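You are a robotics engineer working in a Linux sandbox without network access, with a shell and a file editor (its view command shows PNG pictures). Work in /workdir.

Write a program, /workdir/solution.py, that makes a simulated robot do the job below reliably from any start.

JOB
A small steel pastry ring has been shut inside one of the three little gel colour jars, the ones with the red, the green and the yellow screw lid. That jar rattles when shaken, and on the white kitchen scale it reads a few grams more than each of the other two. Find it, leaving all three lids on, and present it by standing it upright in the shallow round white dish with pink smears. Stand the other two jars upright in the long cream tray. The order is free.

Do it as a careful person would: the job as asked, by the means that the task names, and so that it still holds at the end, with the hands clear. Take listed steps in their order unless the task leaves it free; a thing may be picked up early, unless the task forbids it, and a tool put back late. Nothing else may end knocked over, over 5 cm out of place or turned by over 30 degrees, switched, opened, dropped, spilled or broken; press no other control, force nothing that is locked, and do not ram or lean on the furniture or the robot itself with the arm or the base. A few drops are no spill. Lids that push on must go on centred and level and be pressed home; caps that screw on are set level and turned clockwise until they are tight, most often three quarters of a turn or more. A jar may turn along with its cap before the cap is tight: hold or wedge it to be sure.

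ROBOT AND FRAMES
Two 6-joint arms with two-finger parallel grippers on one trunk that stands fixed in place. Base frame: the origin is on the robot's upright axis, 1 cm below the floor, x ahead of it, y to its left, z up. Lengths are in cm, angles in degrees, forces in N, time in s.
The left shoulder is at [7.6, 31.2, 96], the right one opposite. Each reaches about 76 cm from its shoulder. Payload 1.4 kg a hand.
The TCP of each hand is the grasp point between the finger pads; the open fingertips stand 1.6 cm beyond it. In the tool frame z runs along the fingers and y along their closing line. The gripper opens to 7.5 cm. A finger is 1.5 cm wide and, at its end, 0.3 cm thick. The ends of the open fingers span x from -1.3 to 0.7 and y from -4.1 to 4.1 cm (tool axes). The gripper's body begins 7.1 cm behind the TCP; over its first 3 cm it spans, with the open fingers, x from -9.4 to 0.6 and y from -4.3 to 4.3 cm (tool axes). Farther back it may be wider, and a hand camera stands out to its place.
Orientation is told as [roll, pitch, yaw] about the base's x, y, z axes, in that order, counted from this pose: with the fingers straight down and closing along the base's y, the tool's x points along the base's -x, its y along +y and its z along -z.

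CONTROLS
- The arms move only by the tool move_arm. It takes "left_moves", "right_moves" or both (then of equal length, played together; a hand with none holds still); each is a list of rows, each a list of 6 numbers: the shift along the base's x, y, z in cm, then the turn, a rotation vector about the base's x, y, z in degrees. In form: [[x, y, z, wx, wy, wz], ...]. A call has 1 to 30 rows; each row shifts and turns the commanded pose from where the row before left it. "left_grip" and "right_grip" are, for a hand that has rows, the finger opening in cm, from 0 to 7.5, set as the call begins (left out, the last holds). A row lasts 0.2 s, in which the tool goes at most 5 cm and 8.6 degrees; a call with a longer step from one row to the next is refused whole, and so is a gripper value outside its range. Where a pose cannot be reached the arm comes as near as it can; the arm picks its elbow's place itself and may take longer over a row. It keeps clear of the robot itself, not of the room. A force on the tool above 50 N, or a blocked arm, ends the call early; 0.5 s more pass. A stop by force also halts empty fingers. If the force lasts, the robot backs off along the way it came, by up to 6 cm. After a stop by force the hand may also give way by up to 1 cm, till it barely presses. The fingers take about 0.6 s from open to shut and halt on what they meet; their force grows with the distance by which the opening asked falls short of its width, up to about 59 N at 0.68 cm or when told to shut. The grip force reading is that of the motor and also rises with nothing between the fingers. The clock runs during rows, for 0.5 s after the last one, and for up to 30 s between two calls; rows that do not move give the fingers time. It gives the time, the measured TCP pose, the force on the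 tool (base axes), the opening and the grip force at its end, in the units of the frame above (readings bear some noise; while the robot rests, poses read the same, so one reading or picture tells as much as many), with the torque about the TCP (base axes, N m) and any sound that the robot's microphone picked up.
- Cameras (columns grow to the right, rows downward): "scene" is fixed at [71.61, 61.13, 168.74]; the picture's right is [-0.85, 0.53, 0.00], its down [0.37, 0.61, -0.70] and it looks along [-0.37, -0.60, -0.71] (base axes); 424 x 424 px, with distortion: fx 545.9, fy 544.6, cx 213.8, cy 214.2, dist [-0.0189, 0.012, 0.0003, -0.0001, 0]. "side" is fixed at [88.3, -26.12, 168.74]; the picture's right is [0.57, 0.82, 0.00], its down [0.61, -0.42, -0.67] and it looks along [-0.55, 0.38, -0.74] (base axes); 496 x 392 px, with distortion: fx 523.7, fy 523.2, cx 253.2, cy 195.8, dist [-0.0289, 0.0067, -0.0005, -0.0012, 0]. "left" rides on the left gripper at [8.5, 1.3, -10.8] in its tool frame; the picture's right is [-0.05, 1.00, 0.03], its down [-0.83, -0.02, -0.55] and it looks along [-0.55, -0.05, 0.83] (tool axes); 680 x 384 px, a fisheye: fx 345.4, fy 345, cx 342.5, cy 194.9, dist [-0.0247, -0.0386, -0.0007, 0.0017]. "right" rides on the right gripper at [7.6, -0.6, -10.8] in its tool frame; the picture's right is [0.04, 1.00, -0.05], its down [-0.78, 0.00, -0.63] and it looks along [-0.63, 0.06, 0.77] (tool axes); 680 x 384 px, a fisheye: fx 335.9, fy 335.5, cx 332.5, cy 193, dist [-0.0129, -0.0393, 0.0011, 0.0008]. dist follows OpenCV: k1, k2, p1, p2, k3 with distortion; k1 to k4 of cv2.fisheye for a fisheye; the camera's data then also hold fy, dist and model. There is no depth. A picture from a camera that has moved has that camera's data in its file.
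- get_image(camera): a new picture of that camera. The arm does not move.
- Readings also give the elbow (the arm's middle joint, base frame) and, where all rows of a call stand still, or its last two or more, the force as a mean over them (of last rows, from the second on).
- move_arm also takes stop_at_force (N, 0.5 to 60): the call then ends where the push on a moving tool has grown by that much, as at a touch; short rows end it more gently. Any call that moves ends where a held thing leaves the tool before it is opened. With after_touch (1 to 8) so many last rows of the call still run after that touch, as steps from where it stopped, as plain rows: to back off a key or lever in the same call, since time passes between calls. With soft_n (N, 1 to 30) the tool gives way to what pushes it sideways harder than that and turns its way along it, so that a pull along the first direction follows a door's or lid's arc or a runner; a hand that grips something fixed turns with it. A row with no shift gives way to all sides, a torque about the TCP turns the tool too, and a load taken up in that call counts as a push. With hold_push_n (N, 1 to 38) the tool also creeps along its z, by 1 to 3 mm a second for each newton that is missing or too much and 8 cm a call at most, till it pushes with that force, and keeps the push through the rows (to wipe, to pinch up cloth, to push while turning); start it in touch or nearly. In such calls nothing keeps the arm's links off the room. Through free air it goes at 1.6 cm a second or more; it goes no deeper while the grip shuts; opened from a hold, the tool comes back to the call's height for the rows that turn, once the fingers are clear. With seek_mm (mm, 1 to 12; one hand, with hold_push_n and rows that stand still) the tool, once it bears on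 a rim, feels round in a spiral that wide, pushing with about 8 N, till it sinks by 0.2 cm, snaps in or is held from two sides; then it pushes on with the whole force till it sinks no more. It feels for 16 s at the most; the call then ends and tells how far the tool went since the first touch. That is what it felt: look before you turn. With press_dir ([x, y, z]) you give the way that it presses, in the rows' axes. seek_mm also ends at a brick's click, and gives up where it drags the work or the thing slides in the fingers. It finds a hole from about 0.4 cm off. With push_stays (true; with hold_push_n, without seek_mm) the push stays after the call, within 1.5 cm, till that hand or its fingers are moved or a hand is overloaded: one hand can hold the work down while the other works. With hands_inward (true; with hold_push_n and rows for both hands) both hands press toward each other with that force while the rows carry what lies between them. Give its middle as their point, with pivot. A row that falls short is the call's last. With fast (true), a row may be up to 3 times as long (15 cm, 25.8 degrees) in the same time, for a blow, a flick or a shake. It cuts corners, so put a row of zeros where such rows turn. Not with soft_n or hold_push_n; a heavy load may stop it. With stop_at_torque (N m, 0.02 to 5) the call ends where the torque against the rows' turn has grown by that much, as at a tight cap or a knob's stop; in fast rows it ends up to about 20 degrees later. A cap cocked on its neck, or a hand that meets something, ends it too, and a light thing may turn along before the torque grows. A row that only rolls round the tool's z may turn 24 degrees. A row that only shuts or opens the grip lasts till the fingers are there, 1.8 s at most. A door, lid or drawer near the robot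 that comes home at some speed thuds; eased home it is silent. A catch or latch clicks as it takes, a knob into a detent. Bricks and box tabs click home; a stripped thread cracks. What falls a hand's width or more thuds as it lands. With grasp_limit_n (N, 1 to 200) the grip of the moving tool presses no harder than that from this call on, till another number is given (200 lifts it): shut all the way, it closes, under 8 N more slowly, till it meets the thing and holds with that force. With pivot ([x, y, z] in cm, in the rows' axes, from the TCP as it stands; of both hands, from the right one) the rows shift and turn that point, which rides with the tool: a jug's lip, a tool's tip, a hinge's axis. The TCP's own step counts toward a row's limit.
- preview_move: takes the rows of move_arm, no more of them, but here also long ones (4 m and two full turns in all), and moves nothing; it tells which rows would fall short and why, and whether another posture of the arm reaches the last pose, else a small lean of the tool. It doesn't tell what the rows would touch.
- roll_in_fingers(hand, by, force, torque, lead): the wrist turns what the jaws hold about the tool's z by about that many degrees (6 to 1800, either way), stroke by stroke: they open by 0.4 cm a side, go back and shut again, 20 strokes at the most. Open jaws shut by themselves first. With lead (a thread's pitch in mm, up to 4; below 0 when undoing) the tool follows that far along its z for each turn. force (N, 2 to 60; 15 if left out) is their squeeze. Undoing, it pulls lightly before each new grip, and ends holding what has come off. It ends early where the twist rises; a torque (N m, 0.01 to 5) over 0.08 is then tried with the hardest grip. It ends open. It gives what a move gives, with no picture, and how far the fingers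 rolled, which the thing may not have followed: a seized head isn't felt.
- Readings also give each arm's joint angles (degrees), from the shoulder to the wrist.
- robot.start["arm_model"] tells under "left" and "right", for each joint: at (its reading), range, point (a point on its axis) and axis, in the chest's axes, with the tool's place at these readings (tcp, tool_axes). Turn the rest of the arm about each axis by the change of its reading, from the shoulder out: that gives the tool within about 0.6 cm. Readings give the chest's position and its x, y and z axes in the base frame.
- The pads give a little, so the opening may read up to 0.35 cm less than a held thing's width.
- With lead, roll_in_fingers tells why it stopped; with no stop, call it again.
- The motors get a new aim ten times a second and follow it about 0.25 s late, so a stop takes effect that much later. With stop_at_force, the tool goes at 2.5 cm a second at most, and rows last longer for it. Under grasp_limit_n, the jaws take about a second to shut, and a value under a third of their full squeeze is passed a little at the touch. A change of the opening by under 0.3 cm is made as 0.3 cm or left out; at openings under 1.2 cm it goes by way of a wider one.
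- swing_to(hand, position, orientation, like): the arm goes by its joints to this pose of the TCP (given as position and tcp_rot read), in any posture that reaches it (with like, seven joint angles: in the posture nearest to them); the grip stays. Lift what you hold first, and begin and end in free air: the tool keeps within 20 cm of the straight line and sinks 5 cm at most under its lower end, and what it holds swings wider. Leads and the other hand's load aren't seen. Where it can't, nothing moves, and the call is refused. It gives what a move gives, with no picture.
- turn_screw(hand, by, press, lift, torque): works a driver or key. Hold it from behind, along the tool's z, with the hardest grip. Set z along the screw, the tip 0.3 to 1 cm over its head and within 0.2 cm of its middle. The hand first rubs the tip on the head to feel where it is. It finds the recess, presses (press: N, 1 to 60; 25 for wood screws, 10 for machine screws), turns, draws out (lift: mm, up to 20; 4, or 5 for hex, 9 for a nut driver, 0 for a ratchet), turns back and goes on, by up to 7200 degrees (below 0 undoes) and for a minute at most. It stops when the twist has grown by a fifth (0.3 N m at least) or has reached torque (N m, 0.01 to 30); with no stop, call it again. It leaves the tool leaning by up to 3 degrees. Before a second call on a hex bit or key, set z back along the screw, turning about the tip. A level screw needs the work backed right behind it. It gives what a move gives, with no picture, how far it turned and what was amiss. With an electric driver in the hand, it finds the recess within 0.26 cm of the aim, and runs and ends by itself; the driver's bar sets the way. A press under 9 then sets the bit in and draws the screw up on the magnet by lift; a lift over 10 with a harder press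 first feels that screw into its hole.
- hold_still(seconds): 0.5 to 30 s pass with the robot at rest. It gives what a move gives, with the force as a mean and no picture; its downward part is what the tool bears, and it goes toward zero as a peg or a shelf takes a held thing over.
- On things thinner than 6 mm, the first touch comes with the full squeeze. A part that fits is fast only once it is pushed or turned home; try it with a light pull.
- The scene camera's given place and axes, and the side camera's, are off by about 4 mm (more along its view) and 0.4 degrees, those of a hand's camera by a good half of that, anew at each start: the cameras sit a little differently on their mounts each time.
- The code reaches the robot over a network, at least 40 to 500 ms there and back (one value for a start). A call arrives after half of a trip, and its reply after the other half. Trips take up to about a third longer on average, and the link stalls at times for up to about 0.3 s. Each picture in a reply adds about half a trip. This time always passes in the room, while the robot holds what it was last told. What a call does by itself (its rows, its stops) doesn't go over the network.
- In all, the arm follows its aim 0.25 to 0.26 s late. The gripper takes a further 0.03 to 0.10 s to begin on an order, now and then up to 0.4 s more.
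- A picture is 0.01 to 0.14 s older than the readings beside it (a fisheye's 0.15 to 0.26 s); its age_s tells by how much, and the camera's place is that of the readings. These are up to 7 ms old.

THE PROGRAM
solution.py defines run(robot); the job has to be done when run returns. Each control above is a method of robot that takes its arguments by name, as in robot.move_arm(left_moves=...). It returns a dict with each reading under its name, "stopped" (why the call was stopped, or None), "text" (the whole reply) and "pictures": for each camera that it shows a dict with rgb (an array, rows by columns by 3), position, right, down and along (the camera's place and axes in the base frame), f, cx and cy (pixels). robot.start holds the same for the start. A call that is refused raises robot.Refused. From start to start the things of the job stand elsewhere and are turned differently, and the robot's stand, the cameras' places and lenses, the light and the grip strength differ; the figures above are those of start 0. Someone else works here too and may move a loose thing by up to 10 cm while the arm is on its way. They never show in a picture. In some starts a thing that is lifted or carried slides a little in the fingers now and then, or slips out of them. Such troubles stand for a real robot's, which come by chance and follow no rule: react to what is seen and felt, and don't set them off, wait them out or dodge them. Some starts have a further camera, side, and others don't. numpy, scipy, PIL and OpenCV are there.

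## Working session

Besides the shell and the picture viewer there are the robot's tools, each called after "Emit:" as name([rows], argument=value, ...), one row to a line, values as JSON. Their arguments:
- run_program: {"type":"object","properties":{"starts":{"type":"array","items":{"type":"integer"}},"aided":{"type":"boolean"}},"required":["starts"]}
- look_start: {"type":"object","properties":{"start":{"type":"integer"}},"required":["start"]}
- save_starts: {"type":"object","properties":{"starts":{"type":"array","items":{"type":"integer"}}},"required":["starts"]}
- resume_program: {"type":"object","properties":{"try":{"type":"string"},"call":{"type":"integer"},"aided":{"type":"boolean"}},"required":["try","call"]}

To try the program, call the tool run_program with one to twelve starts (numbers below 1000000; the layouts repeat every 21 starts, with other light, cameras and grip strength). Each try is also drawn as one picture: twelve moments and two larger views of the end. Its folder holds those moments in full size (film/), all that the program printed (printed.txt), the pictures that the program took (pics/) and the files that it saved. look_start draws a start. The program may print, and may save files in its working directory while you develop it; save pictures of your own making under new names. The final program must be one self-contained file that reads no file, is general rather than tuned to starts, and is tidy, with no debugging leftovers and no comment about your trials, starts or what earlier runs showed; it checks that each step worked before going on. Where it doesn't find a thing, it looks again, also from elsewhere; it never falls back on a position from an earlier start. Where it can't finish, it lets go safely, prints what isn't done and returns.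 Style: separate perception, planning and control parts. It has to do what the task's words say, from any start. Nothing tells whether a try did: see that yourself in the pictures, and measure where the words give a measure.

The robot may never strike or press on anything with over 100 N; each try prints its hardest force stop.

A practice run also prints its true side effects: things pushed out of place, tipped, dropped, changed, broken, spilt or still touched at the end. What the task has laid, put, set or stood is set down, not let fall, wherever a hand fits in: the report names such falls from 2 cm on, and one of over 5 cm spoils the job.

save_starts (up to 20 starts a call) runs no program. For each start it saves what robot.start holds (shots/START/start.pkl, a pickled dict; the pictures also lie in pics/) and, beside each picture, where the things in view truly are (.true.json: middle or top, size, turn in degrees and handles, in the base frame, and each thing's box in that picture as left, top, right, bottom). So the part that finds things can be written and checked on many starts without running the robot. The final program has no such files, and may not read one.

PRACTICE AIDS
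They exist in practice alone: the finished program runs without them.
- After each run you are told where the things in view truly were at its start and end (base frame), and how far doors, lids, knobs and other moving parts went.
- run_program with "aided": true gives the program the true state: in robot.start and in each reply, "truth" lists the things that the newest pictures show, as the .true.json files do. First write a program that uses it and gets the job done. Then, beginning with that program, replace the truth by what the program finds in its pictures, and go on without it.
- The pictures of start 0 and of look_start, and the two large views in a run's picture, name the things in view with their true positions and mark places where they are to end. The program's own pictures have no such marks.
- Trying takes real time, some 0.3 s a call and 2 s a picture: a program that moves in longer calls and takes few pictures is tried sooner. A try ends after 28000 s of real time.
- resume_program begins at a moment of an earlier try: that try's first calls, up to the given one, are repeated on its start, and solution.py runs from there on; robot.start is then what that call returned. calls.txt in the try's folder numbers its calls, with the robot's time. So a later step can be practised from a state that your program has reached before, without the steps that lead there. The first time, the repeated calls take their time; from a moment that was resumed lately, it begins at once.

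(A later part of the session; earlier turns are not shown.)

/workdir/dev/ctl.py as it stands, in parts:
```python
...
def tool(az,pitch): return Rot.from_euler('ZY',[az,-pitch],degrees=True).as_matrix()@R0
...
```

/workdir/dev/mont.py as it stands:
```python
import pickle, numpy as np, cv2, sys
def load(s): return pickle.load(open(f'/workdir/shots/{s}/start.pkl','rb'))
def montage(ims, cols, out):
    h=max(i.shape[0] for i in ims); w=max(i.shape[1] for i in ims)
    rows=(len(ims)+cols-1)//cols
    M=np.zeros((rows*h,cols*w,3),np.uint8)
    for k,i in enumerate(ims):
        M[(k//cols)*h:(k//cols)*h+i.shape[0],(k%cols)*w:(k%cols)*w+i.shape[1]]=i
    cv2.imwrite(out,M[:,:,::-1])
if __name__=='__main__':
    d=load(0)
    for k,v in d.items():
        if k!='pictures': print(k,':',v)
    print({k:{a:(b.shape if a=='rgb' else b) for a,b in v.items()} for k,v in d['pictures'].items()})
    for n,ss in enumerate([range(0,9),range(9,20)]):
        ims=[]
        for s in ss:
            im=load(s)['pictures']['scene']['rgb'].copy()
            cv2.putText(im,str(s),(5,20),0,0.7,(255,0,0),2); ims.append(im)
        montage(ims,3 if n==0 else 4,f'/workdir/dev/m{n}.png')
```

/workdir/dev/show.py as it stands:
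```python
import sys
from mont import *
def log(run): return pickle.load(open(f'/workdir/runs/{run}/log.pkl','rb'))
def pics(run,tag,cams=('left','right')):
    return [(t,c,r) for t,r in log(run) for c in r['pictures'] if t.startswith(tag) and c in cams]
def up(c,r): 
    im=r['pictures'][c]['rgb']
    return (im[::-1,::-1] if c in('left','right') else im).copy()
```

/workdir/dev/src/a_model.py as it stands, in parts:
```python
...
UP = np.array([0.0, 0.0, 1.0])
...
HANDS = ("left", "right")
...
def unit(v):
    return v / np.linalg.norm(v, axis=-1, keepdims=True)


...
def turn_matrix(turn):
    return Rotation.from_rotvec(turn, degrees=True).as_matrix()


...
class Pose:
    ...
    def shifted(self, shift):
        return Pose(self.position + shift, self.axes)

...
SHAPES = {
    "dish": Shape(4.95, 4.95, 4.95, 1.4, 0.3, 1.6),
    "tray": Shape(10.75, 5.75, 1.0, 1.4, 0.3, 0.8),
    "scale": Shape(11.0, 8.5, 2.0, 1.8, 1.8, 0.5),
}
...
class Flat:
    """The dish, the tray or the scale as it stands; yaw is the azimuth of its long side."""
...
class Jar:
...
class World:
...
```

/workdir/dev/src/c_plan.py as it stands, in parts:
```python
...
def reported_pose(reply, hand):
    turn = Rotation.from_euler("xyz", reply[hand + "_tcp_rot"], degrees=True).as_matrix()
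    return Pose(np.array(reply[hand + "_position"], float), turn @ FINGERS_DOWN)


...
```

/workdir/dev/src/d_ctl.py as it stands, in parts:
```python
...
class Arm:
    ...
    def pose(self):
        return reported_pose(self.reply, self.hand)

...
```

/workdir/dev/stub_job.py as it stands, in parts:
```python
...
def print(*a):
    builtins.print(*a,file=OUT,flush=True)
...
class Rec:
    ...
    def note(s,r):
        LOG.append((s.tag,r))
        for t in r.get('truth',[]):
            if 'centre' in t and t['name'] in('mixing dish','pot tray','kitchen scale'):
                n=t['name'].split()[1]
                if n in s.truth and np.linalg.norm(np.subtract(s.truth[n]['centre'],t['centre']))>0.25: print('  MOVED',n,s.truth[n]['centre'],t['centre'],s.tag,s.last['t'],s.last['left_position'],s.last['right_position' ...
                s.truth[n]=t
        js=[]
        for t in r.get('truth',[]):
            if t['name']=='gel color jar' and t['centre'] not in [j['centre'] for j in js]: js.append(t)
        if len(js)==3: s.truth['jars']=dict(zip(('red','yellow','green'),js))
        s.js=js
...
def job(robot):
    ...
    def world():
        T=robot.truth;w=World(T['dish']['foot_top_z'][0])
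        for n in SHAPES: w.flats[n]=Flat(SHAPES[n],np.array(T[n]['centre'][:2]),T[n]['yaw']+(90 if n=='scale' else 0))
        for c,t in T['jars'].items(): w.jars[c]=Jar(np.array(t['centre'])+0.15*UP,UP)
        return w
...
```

```bash
cd /workdir/dev; cat /workdir/runs/011_start6/out.txt; cat /workdir/runs/011_start3/out.txt
python3 - <<'E'
from show import *
for run in ('011_start6','011_start3'):
    print(run)
    n=0
    for t,r in log(run):
        if 't' not in r: 
            print('   pic',t,list(r['pictures']));continue
        js=[x['centre'] for x in r.get('truth',[]) if x['name']=='gel color jar']
        sc=[(x['centre'],x['yaw']) for x in r.get('truth',[]) if x['name']=='kitchen scale' and 'centre' in x][:1]
        print(t,r['t'],r['right_position'],r['right_tcp_rot'],r['right_opening'],r['right_force'],js[:3],sc)
        n+=1
        if n>22: break
E
```

```text
5.8 green scale right scale [ 57.8 -22.3] cost 1.2 pitch 34
  MOVED scale [57.8, -22.3, 91.2] [62.0, -32.9, 91.2] carry 29.0 [27.17, 35.97, 110.82] [57.23, -21.11, 96.45]
  MOVED scale [62.0, -32.9, 91.2] [63.4, -36.7, 91.2] carry 32.9 [27.17, 35.97, 110.82] [61.97, -32.67, 97.9]
  SETBACK the right arm stopped short (pose not reached)
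5.5 red scale right scale [ 46.9 -25.7] cost 0.5 pitch 28
  MOVED scale [46.9, -25.7, 90.1] [46.6, -29.1, 90.1] carry 26.8 [27.19, 36.15, 110.83] [46.81, -25.65, 96.21]
  TEXT 26.8 carry ['stopped in row 14 (right hand): the held thing left the tool; the commanded pose is now the measured one'] stopped in row 14 (right hand): the held thing left the tool; the commanded pose is now the measured one [([49.3, -17.8, 91.3], 0), ([54.9, 1.8, 91.3], 0), ([56.5, 10.7, 91.3], 0)]
  SETBACK the right arm stopped short (stopped in row 14 (right hand): the held thing left the tool; the commanded pose is now the measured one)
37.5 red scale right scale [ 46.6 -29.1] cost 0.8 pitch 12
    grip 3.1 held [ 0.4 -0.1  0.8] 1 3.1 hover [0.3 0.1 0.8] 2 3.08 ez -0.5 touch -0.79 True [ 0.4 -0.1  0.9] 2 3.08
74.2 red tray right tray [45.6  7.8] cost 0.9 pitch 32
    grip 2.95 held [-0.1 -0.3  0.1] 1 2.92 hover [ 0.6 -1.1 -0.3] 1 2.92 ez 0.4 touch 0.46 True [ 0.7 -1.2 -0.3] 2 2.92
104.2 yellow scale right scale [ 46.6 -29.1] cost 1.7 pitch 38
  TEXT 119.8 lift ['stopped in row 4 (right hand): the held thing left the tool; the commanded pose is now the measured one'] stopped in row 4 (right hand): the held thing left the tool; the commanded pose is now the measured one [([46.3, 6.6, 91.7], 0), ([56.1, 1.2, 91.3], 0), ([56.5, 10.7, 91.3], 0)]
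  SETBACK the right arm stopped short (stopped in row 4 (right hand): the held thing left the tool; the commanded pose is now the measured one)
131.3 yellow scale right scale [ 46.6 -29.1] cost 2.0 pitch 40
    grip 2.85 held [ 0.2 -1.1 -0.2] 2 2.85 hover [-0.4 -0.2  0.1] 5 2.8 ez -0.5 touch -0.05 True [-0.4 -0.1  0.2] 3 2.8
167.5 yellow dish right dish [45.3 -7.3] cost 0.1 pitch 16
    grip 2.9 held [ 0.1 -0.1  0.3] 0 2.9 hover [ 0.5 -0.8  0.3] 0 2.9 ez 0.2 touch -0.10 True [ 0.5 -0.8  0.2] 1 2.9
198.3 green scale right scale [ 46.6 -29.1] cost 4.4 pitch 52
    grip 3.15 held [ 0.8 -1.   0.1] 0 3.15 hover [ 0.1 -0.1  0.5] 2 3.05 ez -0.4 touch -0.35 True [ 0.2 -0.1  0.5] 3 3.05
240.6 green tray right tray [46.4 16.8] cost 3.1 pitch 46
    grip 2.85 held [-0.1 -0.4  0. ] 2 2.85 hover [ 0.8 -1.3 -0.5] 2 2.85 ez 0.2 touch 0.60 True [ 0.8 -1.2 -0.4] 2 2.85
011_start6
start 0.0 [30.8, -30.0, 88.48] [0.4, -0.7, -0.1] 7.5 [-1.0, 1.3, -0.5] [[54.7, 17.8, 92.4], [55.6, 5.5, 92.4], [55.4, -5.1, 92.4]] [([57.8, -22.3, 91.2], -138.0)]
start 2.8 [30.8, -30.01, 88.48] [0.4, -0.7, -0.1] 7.5 [0.0, 0.2, -0.8] [[54.7, 17.8, 92.4], [55.6, 5.5, 92.4], [55.4, -5.1, 92.4]] [([57.8, -22.3, 91.2], -138.0)]
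start 5.8 [26.98, -35.99, 110.77] [0.1, -32.2, 11.9] 7.5 [-0.3, 2.0, -2.7] [[54.7, 17.8, 92.4], [55.6, 5.5, 92.4], [55.4, -5.1, 92.4]] [([57.8, -22.3, 91.2], -138.0)]
   pic survey ['left']
   pic survey ['right']
   pic survey ['side']
   pic survey ['scene']
go 11.5 [51.38, -7.35, 102.15] [0.1, -34.7, 26.7] 7.5 [-9.8, -5.7, -6.2] [[54.7, 17.8, 92.4], [55.6, 5.5, 92.4], [55.4, -5.1, 92.4]] [([57.8, -22.3, 91.2], -138.0)]
   pic high green ['right']
high green 13.5 [53.64, -6.16, 97.9] [0.2, -34.6, 26.7] 7.5 [-4.8, -2.8, -1.2] [[54.7, 17.8, 92.4], [55.6, 5.5, 92.4], [55.4, -5.1, 92.4]] [([57.8, -22.3, 91.2], -138.0)]
   pic pre green ['right']
pre green 15.7 [55.1, -5.4, 94.81] [0.1, -34.2, 26.7] 7.5 [-5.4, -3.4, -0.5] [[54.7, 17.8, 92.4], [55.6, 5.5, 92.4], [55.4, -5.1, 92.4]] [([57.8, -22.3, 91.2], -138.0)]
pre green 16.8 [55.49, -5.19, 94.4] [0.0, -34.4, 26.8] 7.5 [-7.2, -4.8, -0.9] [[54.7, 17.8, 92.4], [55.6, 5.5, 92.4], [55.4, -5.1, 92.4]] [([57.8, -22.3, 91.2], -138.0)]
pre green 17.9 [55.59, -4.91, 93.97] [-0.1, -34.1, 27.0] 7.5 [-6.4, -3.8, -2.1] [[54.7, 17.8, 92.4], [55.6, 5.5, 92.4], [55.4, -5.1, 92.4]] [([57.8, -22.3, 91.2], -138.0)]
pre green 19.0 [55.58, -4.97, 94.07] [-0.1, -34.0, 26.9] 7.5 [-1.0, -0.9, -0.5] [[54.7, 17.8, 92.4], [55.6, 5.5, 92.4], [55.4, -5.1, 92.4]] [([57.8, -22.3, 91.2], -138.0)]
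   pic at green ['right']
at green 22.5 [55.46, -5.02, 93.77] [0.0, -33.4, 26.6] 3.21 [-6.4, -3.7, -0.3] [[54.7, 17.8, 92.4], [55.6, 5.5, 92.4], [56.0, -5.9, 92.4]] [([57.8, -22.3, 91.2], -138.0)]
lift 24.9 [55.47, -5.21, 97.88] [-0.1, -34.1, 26.7] 2.93 [0.8, 0.8, 0.8] [[54.7, 17.8, 92.4], [55.6, 5.5, 92.4], [56.1, -5.8, 94.4]] [([57.8, -22.3, 91.2], -138.0)]
   pic held green ['right']
carry 29.0 [57.23, -21.11, 96.45] [2.9, -31.8, 8.6] 2.93 [-7.7, 0.5, -4.1] [[54.7, 17.8, 92.4], [55.6, 5.5, 92.4], [57.7, -21.0, 93.2]] [([62.0, -32.9, 91.2], -156.0)]
   pic hover green scale ['scene']
   pic hover green scale ['right']
carry 32.9 [61.97, -32.67, 97.9] [0.2, -34.0, -2.6] 2.93 [-4.7, -1.3, -1.3] [[54.7, 17.8, 92.4], [55.6, 5.5, 92.4], [62.1, -32.7, 94.5]] [([63.4, -36.7, 91.2], -156.0)]
   pic hover green scale ['scene']
   pic hover green scale ['right']
carry 35.9 [60.6, -38.03, 97.66] [0.3, -34.5, -8.2] 2.93 [9.8, -0.9, 3.7] [[54.7, 17.8, 92.4], [55.6, 5.5, 92.4], [61.2, -37.9, 94.4]] [([63.4, -36.7, 91.2], -156.0)]
   pic hover green scale ['scene']
   pic hover green scale ['right']
lower 38.1 [60.76, -38.06, 97.61] [0.3, -35.4, -8.2] 2.93 [8.8, -0.7, 4.4] [[54.7, 17.8, 92.4], [55.6, 5.5, 92.4], [61.4, -37.9, 94.4]] [([63.4, -36.7, 91.2], -156.0)]
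lower 39.4 [60.43, -38.03, 97.51] [0.2, -35.2, -8.4] 2.93 [-8.8, 1.6, -1.9] [[54.7, 17.8, 92.4], [55.6, 5.5, 92.4], [61.1, -37.9, 94.4]] [([63.4, -36.7, 91.2], -156.0)]
lower 40.5 [60.18, -38.12, 97.51] [-0.2, -34.5, -8.7] 2.93 [-8.8, 1.9, -1.2] [[54.7, 17.8, 92.4], [55.6, 5.5, 92.4], [60.8, -38.1, 94.4]] [([63.4, -36.7, 91.2], -156.0)]
lower 41.6 [60.2, -38.16, 97.5] [-0.1, -34.5, -8.6] 2.93 [1.8, 0.5, 5.1] [[54.7, 17.8, 92.4], [55.6, 5.5, 92.4], [60.8, -38.1, 94.4]] [([63.4, -36.7, 91.2], -156.0)]
lower 42.7 [60.65, -38.2, 97.48] [-0.1, -35.5, -8.6] 2.93 [6.5, 0.1, 7.2] [[54.7, 17.8, 92.4], [55.6, 5.5, 92.4], [61.3, -38.1, 94.4]] [([63.4, -36.7, 91.2], -156.0)]
lower 43.9 [60.87, -38.27, 97.44] [-0.1, -36.2, -8.6] 2.93 [6.7, -0.2, 8.4] [[54.7, 17.8, 92.4], [55.6, 5.5, 92.4], [61.6, -38.2, 94.4]] [([63.4, -36.7, 91.2], -156.0)]
lower 45.1 [59.65, -38.22, 95.15] [-0.3, -31.7, -8.6] 5.81 [-3.8, 0.2, -0.5] [[54.7, 17.8, 92.4], [55.6, 5.5, 92.4], [61.4, -38.1, 94.2]] [([63.4, -36.7, 91.2], -156.0)]
lower 46.8 [56.84, -37.85, 94.68] [-0.3, -26.2, -8.7] 5.81 [6.1, -1.2, 1.3] [[54.7, 17.8, 92.4], [55.6, 5.5, 92.4], [61.3, -38.1, 94.2]] [([63.3, -36.7, 91.2], -156.0)]
011_start3
start 0.0 [30.78, -29.91, 88.46] [-0.3, -0.6, 0.5] 7.5 [-0.4, 0.2, 0.1] [[54.1, -7.7, 91.3], [54.9, 1.8, 91.3], [56.5, 10.7, 91.3]] [([46.9, -25.7, 90.1], -87.0)]
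start 2.8 [30.79, -29.89, 88.46] [-0.3, -0.7, 0.5] 7.5 [-0.5, -0.1, 0.4] [[54.1, -7.7, 91.3], [54.9, 1.8, 91.3], [56.5, 10.7, 91.3]] [([46.9, -25.7, 90.1], -87.0)]
start 5.5 [27.12, -35.89, 110.57] [0.3, -32.2, 11.7] 7.5 [0.9, 2.2, -4.1] [[54.1, -7.7, 91.3], [54.9, 1.8, 91.3], [56.5, 10.7, 91.3]] [([46.9, -25.7, 90.1], -87.0)]
   pic survey ['left']
   pic survey ['right']
   pic survey ['side']
   pic survey ['scene']
go 10.0 [50.17, -9.71, 100.81] [0.2, -28.8, 24.5] 7.5 [-10.8, -5.0, -6.0] [[54.1, -7.7, 91.3], [54.9, 1.8, 91.3], [56.5, 10.7, 91.3]] [([46.9, -25.7, 90.1], -87.0)]
   pic high red ['right']
high red 11.4 [52.31, -8.67, 96.14] [0.2, -27.6, 24.7] 7.5 [-5.9, -3.9, -1.3] [[54.1, -7.7, 91.3], [54.9, 1.8, 91.3], [56.5, 10.7, 91.3]] [([46.9, -25.7, 90.1], -87.0)]
   pic pre red ['right']
pre red 13.3 [54.03, -7.97, 93.4] [0.2, -27.9, 24.6] 7.5 [-8.0, -4.0, -1.6] [[54.1, -7.7, 91.3], [54.9, 1.8, 91.3], [56.5, 10.7, 91.3]] [([46.9, -25.7, 90.1], -87.0)]
pre red 14.2 [54.14, -7.83, 93.24] [0.2, -28.0, 24.7] 7.5 [-8.8, -4.7, -2.1] [[54.1, -7.7, 91.3], [54.9, 1.8, 91.3], [56.5, 10.7, 91.3]] [([46.9, -25.7, 90.1], -87.0)]
pre red 15.1 [54.15, -7.49, 93.23] [-0.4, -28.4, 25.2] 7.5 [-1.5, -1.1, 0.7] [[54.1, -7.7, 91.3], [54.9, 1.8, 91.3], [56.5, 10.7, 91.3]] [([46.9, -25.7, 90.1], -87.0)]
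pre red 16.1 [54.21, -7.62, 92.98] [-0.1, -28.3, 24.9] 7.5 [-8.8, -4.0, -1.0] [[54.1, -7.7, 91.3], [54.9, 1.8, 91.3], [56.5, 10.7, 91.3]] [([46.9, -25.7, 90.1], -87.0)]
   pic at red ['right']
at red 19.1 [54.18, -7.45, 92.56] [0.2, -28.0, 25.0] 3.15 [-3.4, -1.7, 0.0] [[54.3, -8.2, 91.3], [54.9, 1.8, 91.3], [56.5, 10.7, 91.3]] [([46.9, -25.7, 90.1], -87.0)]
lift 21.4 [53.97, -7.73, 96.74] [0.2, -28.2, 24.8] 2.92 [-1.1, 0.2, -1.3] [[53.8, -8.2, 92.3], [54.9, 1.8, 91.3], [56.5, 10.7, 91.3]] [([46.9, -25.7, 90.1], -87.0)]
   pic held red ['right']
carry 26.8 [46.81, -25.65, 96.21] [0.5, -27.4, 5.7] 0.0 [-1.0, -0.2, -0.4] [[49.3, -17.8, 91.3], [54.9, 1.8, 91.3], [56.5, 10.7, 91.3]] [([46.6, -29.1, 90.1], -95.0)]
carry 28.1 [46.8, -25.65, 96.21] [0.4, -27.4, 5.7] 5.85 [-1.4, -0.1, -0.5] [[49.3, -17.8, 91.3], [54.9, 1.8, 91.3], [56.5, 10.7, 91.3]] [([46.6, -29.1, 90.1], -95.0)]
carry 29.6 [45.08, -25.8, 98.59] [0.4, -26.5, 5.7] 5.85 [-0.4, -0.4, -2.7] [[49.3, -17.8, 91.3], [54.9, 1.8, 91.3], [56.5, 10.7, 91.3]] [([46.6, -29.1, 90.1], -95.0)]
carry 31.7 [38.06, -28.32, 100.21] [0.0, -0.4, 2.9] 5.85 [-0.7, 1.4, -1.3] [[49.3, -17.8, 91.3], [54.9, 1.8, 91.3], [56.5, 10.7, 91.3]] [([46.6, -29.1, 90.1], -95.0)]
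   pic display0 red ['right']
display0 red 33.1 [32.05, -25.88, 98.71] [0.0, -2.7, 9.0] 5.85 [6.2, 0.8, 3.0] [[49.3, -17.8, 91.3], [54.9, 1.8, 91.3], [56.5, 10.7, 91.3]] [([46.6, -29.1, 90.1], -95.0)]
   pic display1 red ['right']
display1 red 35.0 [36.46, -35.45, 100.36] [-0.1, -3.4, -9.9] 5.85 [-6.4, 1.9, -4.4] [[49.3, -17.8, 91.3], [54.9, 1.8, 91.3], [56.5, 10.7, 91.3]] [([46.6, -29.1, 90.1], -95.0)]
   pic display2 red ['right']
back 37.5 [27.19, -36.07, 110.82] [-0.2, -32.7, 12.0] 5.85 [0.4, 2.3, -3.9] [[49.3, -17.8, 91.3], [54.9, 1.8, 91.3], [56.5, 10.7, 91.3]] [([46.6, -29.1, 90.1], -95.0)]
   pic survey ['left']
   pic survey ['right']
   pic survey ['scene']
go 41.1 [44.87, -18.86, 100.74] [-0.4, -13.0, 55.4] 5.85 [-9.3, -2.6, -5.5] [[49.3, -17.8, 91.3], [54.9, 1.8, 91.3], [56.5, 10.7, 91.3]] [([46.6, -29.1, 90.1], -95.0)]
   pic high red ['right']
high red 42.6 [47.39, -18.32, 96.41] [0.1, -12.3, 55.4] 5.85 [-5.8, -1.2, -0.2] [[49.3, -17.8, 91.3], [54.9, 1.8, 91.3], [56.5, 10.7, 91.3]] [([46.6, -29.1, 90.1], -95.0)]
   pic pre red ['right']
pre red 44.4 [49.0, -17.76, 93.52] [0.0, -12.5, 55.5] 5.85 [-4.7, 0.1, -1.6] [[49.3, -17.8, 91.3], [54.9, 1.8, 91.3], [56.5, 10.7, 91.3]] [([46.6, -29.1, 90.1], -95.0)]
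pre red 45.4 [49.53, -17.83, 93.0] [-0.2, -11.9, 55.7] 5.85 [-10.1, -1.7, -2.4] [[49.3, -17.8, 91.3], [54.9, 1.8, 91.3], [56.5, 10.7, 91.3]] [([46.6, -29.1, 90.1], -95.0)]
pre red 46.3 [49.51, -17.79, 93.02] [-0.1, -12.1, 55.7] 5.85 [2.2, 0.5, 2.1] [[49.3, -17.8, 91.3], [54.9, 1.8, 91.3], [56.5, 10.7, 91.3]] [([46.6, -29.1, 90.1], -95.0)]
```

```bash
cd /workdir/dev; grep -h "ez" /workdir/runs/011_*/out.txt | sed 's/.*ez \([-0-9.]*\) touch \([-0-9.]*\).*/\1 \2/' | tr '\n' ';'; python3 - <<'E'
from show import *
ims=[]
for run in ('011_start0','011_start1','011_start5'):
    P=pics(run,'survey',('left','right','scene','side'))[:4]
    for t,c,r in P:
        if c=='side': continue
        im=up(c,r)
        if c=='scene':
            k=384/im.shape[0]; im=cv2.resize(im,None,fx=k,fy=k)
        ims.append(im)
        print(c,{a:(b.shape if a=='rgb' else b) for a,b in r['pictures'][c].items()}) if run=='011_start0' else 0
montage(ims,3,'m0.png')
E
```

```text
-0.8 -0.62;0.1 0.12;-0.9 -0.38;0.1 0.39;0.2 0.57;0.2 0.54;-0.5 0.00;0.2 0.52;-0.4 -0.23;0.2 0.21;-0.3 -0.26;0.3 0.42;-0.7 -0.32;0.1 0.69;-0.8 -0.67;0.1 -0.01;-0.7 -0.38;-1.6 0.79;-0.6 -0.14;0.4 0.60;-0.6 0.05;-0.3 0.32;0.2 -0.02;0.0 0.14;0.5 0.53;-0.9 1.02;0.1 0.83;0.1 0.27;0.3 -0.52;0.1 0.74;-0.3 -0.42;-0.5 -0.79;0.4 0.46;-0.5 -0.05;0.2 -0.10;-0.4 -0.35;0.2 0.60;-0.7 0.93;0.2 0.46;-0.7 -0.10;-0.3 0.07;-0.5 -0.62;0.3 0.73;-0.4 -0.14;0.2 0.38;-0.5 -0.09;0.2 0.29;0.3 0.26;0.1 1.15;-1.0 0.98;0.1 0.29;-0.9 0.77;-0.7 0.30;0.5 0.30;0.1 -0.81;0.1 0.81;-0.5 -0.10;0.2 0.32;-0.5 0.00;-0.0 -0.02;-0.1 -0.09;0.4 0.49;-0.4 -0.20;0.1 0.30;-0.4 -0.19;-0.1 1.40;-0.5 0.14;0.1 0.35;left {'position': array([ 14.53,  40.2 , 115.62]), 'right': array([0.2538, 0.9672, 0.0051]), 'down': array([ 0.3896, -0.1071,  0.9147]), 'along': array([ 0.8853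, -0.2302, -0.404 ]), 'f': 345.4, 'cx': 342.5, 'cy': 194.9, 'fy': 345.0, 'dist': array([-0.0247, -0.0386, -0.0007,  0.0017]), 'model': 'fisheye', 'age_s': 0.179, 'rgb': (384, 680, 3)}
right {'position': array([ 15.31, -39.24, 115.98]), 'right': array([-0.2556,  0.9667,  0.0111]), 'down': array([0.3077, 0.0704, 0.9489]), 'along': array([ 0.9165,  0.246 , -0.3154]), 'f': 335.9, 'cx': 332.5, 'cy': 193.0, 'fy': 335.5, 'dist': array([-0.0129, -0.0393,  0.0011,  0.0008]), 'model': 'fisheye', 'age_s': 0.242, 'rgb': (384, 680, 3)}
scene {'position': array([ 71.61,  61.13, 168.74]), 'right': array([-0.8504,  0.5261,  0.    ]), 'down': array([ 0.3749,  0.606 , -0.7016]), 'along': array([-0.3691, -0.5967, -0.7126]), 'f': 545.9, 'cx': 213.8, 'cy': 214.2, 'fy': 544.6, 'dist': array([-0.0189,  0.012 ,  0.0003, -0.0001,  0.    ]), 'model': 'radial', 'age_s': 0.083, 'rgb': (424, 424, 3)}
```

View /workdir/dev/m0.png

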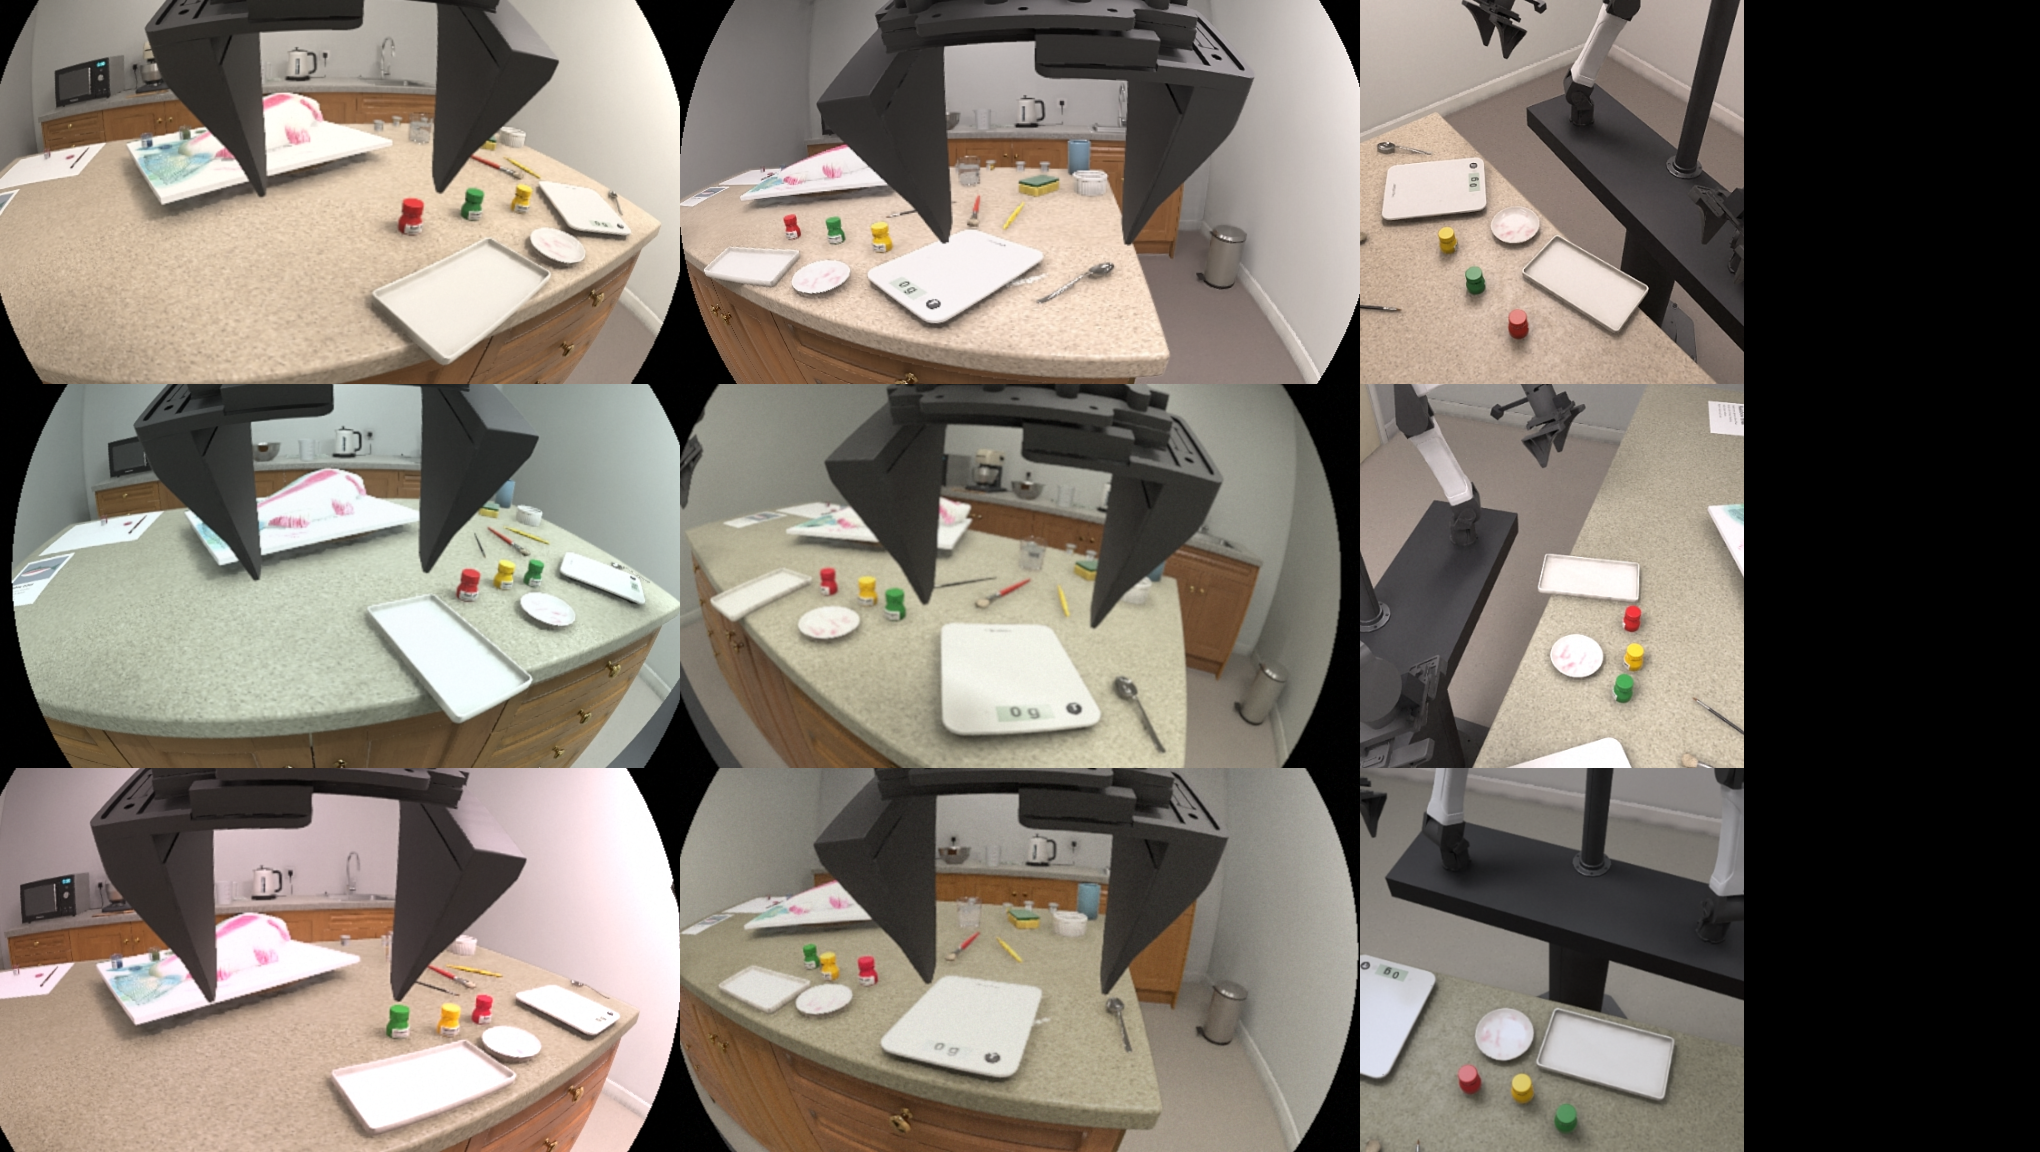

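```bash
cd /workdir/dev; python3 - <<'E'
from show import *
ims=[]
for run,k in (('011_start0',0),('011_start1',3),('011_start5',5),('011_start8',1)):
    for tag in ('high','pre','held','hover'):
        t,c,r=pics(run,tag)[k]
        im=cv2.resize(up(c,r),None,fx=.75,fy=.75,interpolation=cv2.INTER_AREA);cv2.putText(im,t,(5,20),0,.6,(255,0,0),2)
        ims.append(im)
montage(ims,4,'m0.png')
E
```

```text
(no output)
```

View /workdir/dev/m0.png

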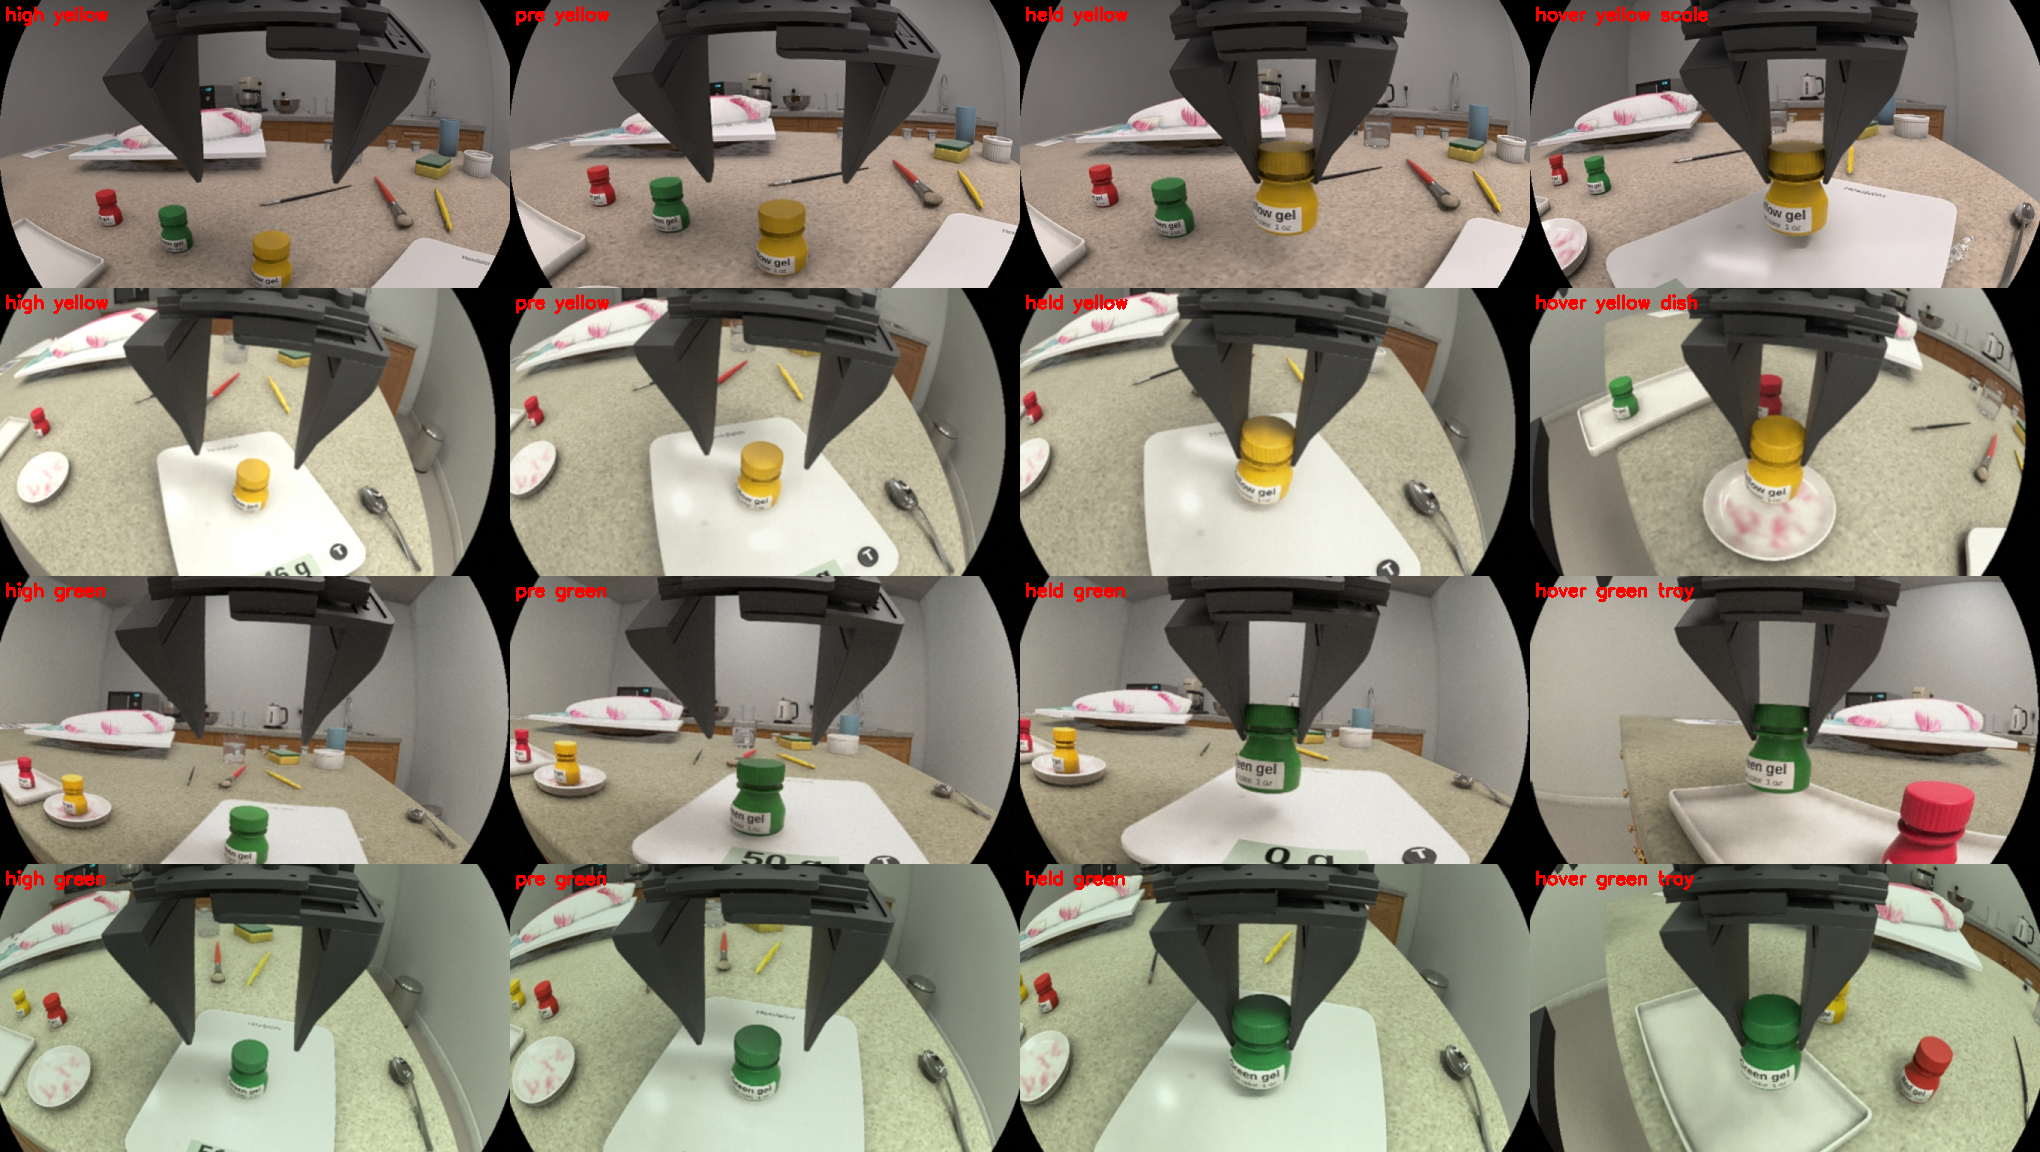

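```bash
cd /workdir/dev; cat > src/b1_view.py <<'E'
# ======================================================================================================
# Perception
# ======================================================================================================

@dataclass(frozen=True)
class View:
    """A picture with its camera's pose, whose axes are the picture's right and down and the way it looks."""
    camera: str
    picture: dict
    pose: Pose
    rgb: np.ndarray = None  # without the camera's colour cast
    clear: np.ndarray = None  # 1 where the picture shows the room, 0 on the own hand and the lens's black border

    def project(self, points):
        p = self.picture
        x, y, z = np.moveaxis((points - self.pose.position) @ self.pose.axes, -1, 0)
        if p.get("model") == "fisheye":
            off_axis = np.maximum(np.hypot(x, y), 1e-9)
            angle = np.minimum(np.arctan2(off_axis, z), 1.45)
            gain = angle * np.polyval([*p["dist"][::-1], 1.0], angle ** 2) / off_axis
            u, v = gain * x, gain * y
        else:
            k1, k2, p1, p2, k3 = p.get("dist", np.zeros(5))
            depth = np.maximum(z, 0.6 * np.hypot(x, y) + 1e-9)
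            x, y = x / depth, y / depth
            r2 = x * x + y * y
            gain = 1 + r2 * (k1 + r2 * (k2 + r2 * k3)) + 2 * (p1 * y + p2 * x)
            u, v = gain * x + p2 * r2, gain * y + p1 * r2
        return np.stack([p["cx"] + p["f"] * u, p["cy"] + p.get("fy", p["f"]) * v], axis=-1)

    def ray(self, pixel):
        p = self.picture
        matrix = np.array([[p["f"], 0, p["cx"]], [0, p.get("fy", p["f"]), p["cy"]], [0, 0, 1]], float)
        lens = cv2.fisheye if p.get("model") == "fisheye" else cv2
        flat = lens.undistortPoints(np.array([[pixel]], float), matrix, np.array(p.get("dist", np.zeros(5)), float))
        return self.pose.axes @ unit(np.append(flat, 1.0))

    def sample(self, image, points):
        """The image's values where a grid of points shows in it, 0 beyond its border."""
        return cv2.remap(image, self.project(points).astype(np.float32), None, cv2.INTER_LINEAR)

    def moved(self, turn, pivot, shift=0.0):
        """The same picture from a pose that is turned about pivot, then shifted."""
        matrix = turn_matrix(turn)
        return replace(self, pose=Pose(pivot + matrix @ (self.pose.position - pivot) + shift, matrix @ self.pose.axes))


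def hand_solids(opening):
    """Corners, in tool axes, of the convex parts of a hand that its own camera sees."""
    solids = [[(x, y, z) for x in (-9.6, -4.0, 1.0) for y in np.linspace(-5.5, 5.5, 7) for z in (-6.6, -10.0, -14.0)]]
    for side in (-1, 1):
        solids.append([(x, side * (opening / 2 + y), z)
                       for z, back, thickness in ((1.9, -1.5, 0.6), (-1.5, -2.9, 1.8), (-5.2, -7.2, 3.4), (-7.0, -9.6, 3.0))
                       for x in (back, 0.9) for y in (-0.25, thickness)])
    return [np.array(solid) for solid in solids]


def make_view(camera, picture, tool=None, opening=None):
    """A view of the picture; for a hand's camera, tool and opening tell where the fingers hide the room."""
    axes = np.column_stack([picture["right"], picture["down"], picture["along"]])
    view = View(camera, picture, Pose(np.array(picture["position"], float), axes))
    rgb = picture["rgb"].astype(np.float32)
    clear = np.ones(rgb.shape[:2], np.float32)
    if tool is not None:
        black = cv2.morphologyEx((cv2.blur(rgb.max(axis=2), (3, 3)) < 10).astype(np.uint8), cv2.MORPH_OPEN, np.ones((5, 5)))
        clear[cv2.dilate(black, np.ones((9, 9))) > 0] = 0
        for solid in hand_solids(opening):
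            corners = view.project(tool.position + solid @ tool.axes.T)
            cv2.fillConvexPoly(clear, cv2.convexHull(corners.round().astype(np.int32)), 0)
    plain = rgb[(clear > 0) & (rgb.max(axis=2) < 250) & (rgb.min(axis=2) > 0.55 * rgb.max(axis=2) + 10)]
    cast = np.median(plain / plain.mean(axis=1, keepdims=True), axis=0) if len(plain) else np.ones(3, np.float32)
    return replace(view, rgb=np.minimum(rgb / cast, 255 / cast.max()), clear=clear)


E
cat > lib.py <<'E'
import glob,pickle,json,time,sys
for f in sorted(glob.glob('/workdir/dev/src/[a-d]*.py')): exec(compile(open(f).read(),f,'exec'))
from mont import montage,load
RUNS=['011_start%d'%k for k in (0,1,3,4,5,6,7,8,9,10,11,12)]+['010_start2','010_start15']
def frames(run):
    """(tag,cam,picture,lastreply,truth list,truthworld)"""
    T={}
    for tag,r in pickle.load(open(f'/workdir/runs/{run}/log.pkl','rb')):
        if 't' in r: last=r
        js=[]
        for t in r.get('truth',[]):
            if 'centre' in t and t['name'] in('mixing dish','pot tray','kitchen scale'): T[t['name'].split()[1]]=t
            if t['name']=='gel color jar' and t['centre'] not in [j['centre'] for j in js]: js.append(t)
        if len(js)==3: T['jars']=dict(zip(('red','yellow','green'),js))
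        w=None
        if 'dish' in T:
            w=World(T['dish']['foot_top_z'][0])
            for n in SHAPES:
                if n in T: w.flats[n]=Flat(SHAPES[n],np.array(T[n]['centre'][:2]),T[n]['yaw']+(90 if n=='scale' else 0))
            for c,t in T.get('jars',{}).items(): w.jars[c]=Jar(np.array(t['centre'])+0.15*UP,UP)
        for c,p in r['pictures'].items(): yield tag,c,p,last,r.get('truth'),w
def mk(c,p,last):
    return make_view(c,p,*((reported_pose(last,c),last[c+'_opening']) if c in HANDS else ()))
def upr(c,im): return np.ascontiguousarray(im[::-1,::-1] if c in HANDS else im)
E
python3 - <<'E'
exec(open('lib.py').read())
ims=[]
for run,k in (('011_start0',0),('011_start1',3),('011_start5',5),('011_start8',1)):
    F=list(frames(run))
    for tag in ('survey','pre','held'):
        t,c,p,last,tr,w=[f for f in F if f[0].startswith(tag) and f[1] in HANDS][k]
        v=mk(c,p,last);im=v.rgb.clip(0,255).astype(np.uint8);im[v.clear==0,2]=160
        ims.append(upr(c,im))
print(tr[:3])
montage(ims,3,'m0.png')
E
```

```text
[{'name': 'gel color jar', 'centre': [50.9, -4.1, 93.1], 'size': [3.6, 3.6, 4.2], 'yaw': -91.0, 'tilt': 0, 'foot_top_z': [91.0, 95.2]}, {'name': 'pot tray', 'top': [40.1, 7.6, 91.3], 'size': [20.0, 10.0], 'yaw': -94.0}, {'name': 'gel color jar', 'centre': [52.1, 7.7, 93.1], 'size': [3.6, 3.6, 4.2], 'yaw': -98.0, 'tilt': 0, 'foot_top_z': [91.0, 95.2]}]
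```

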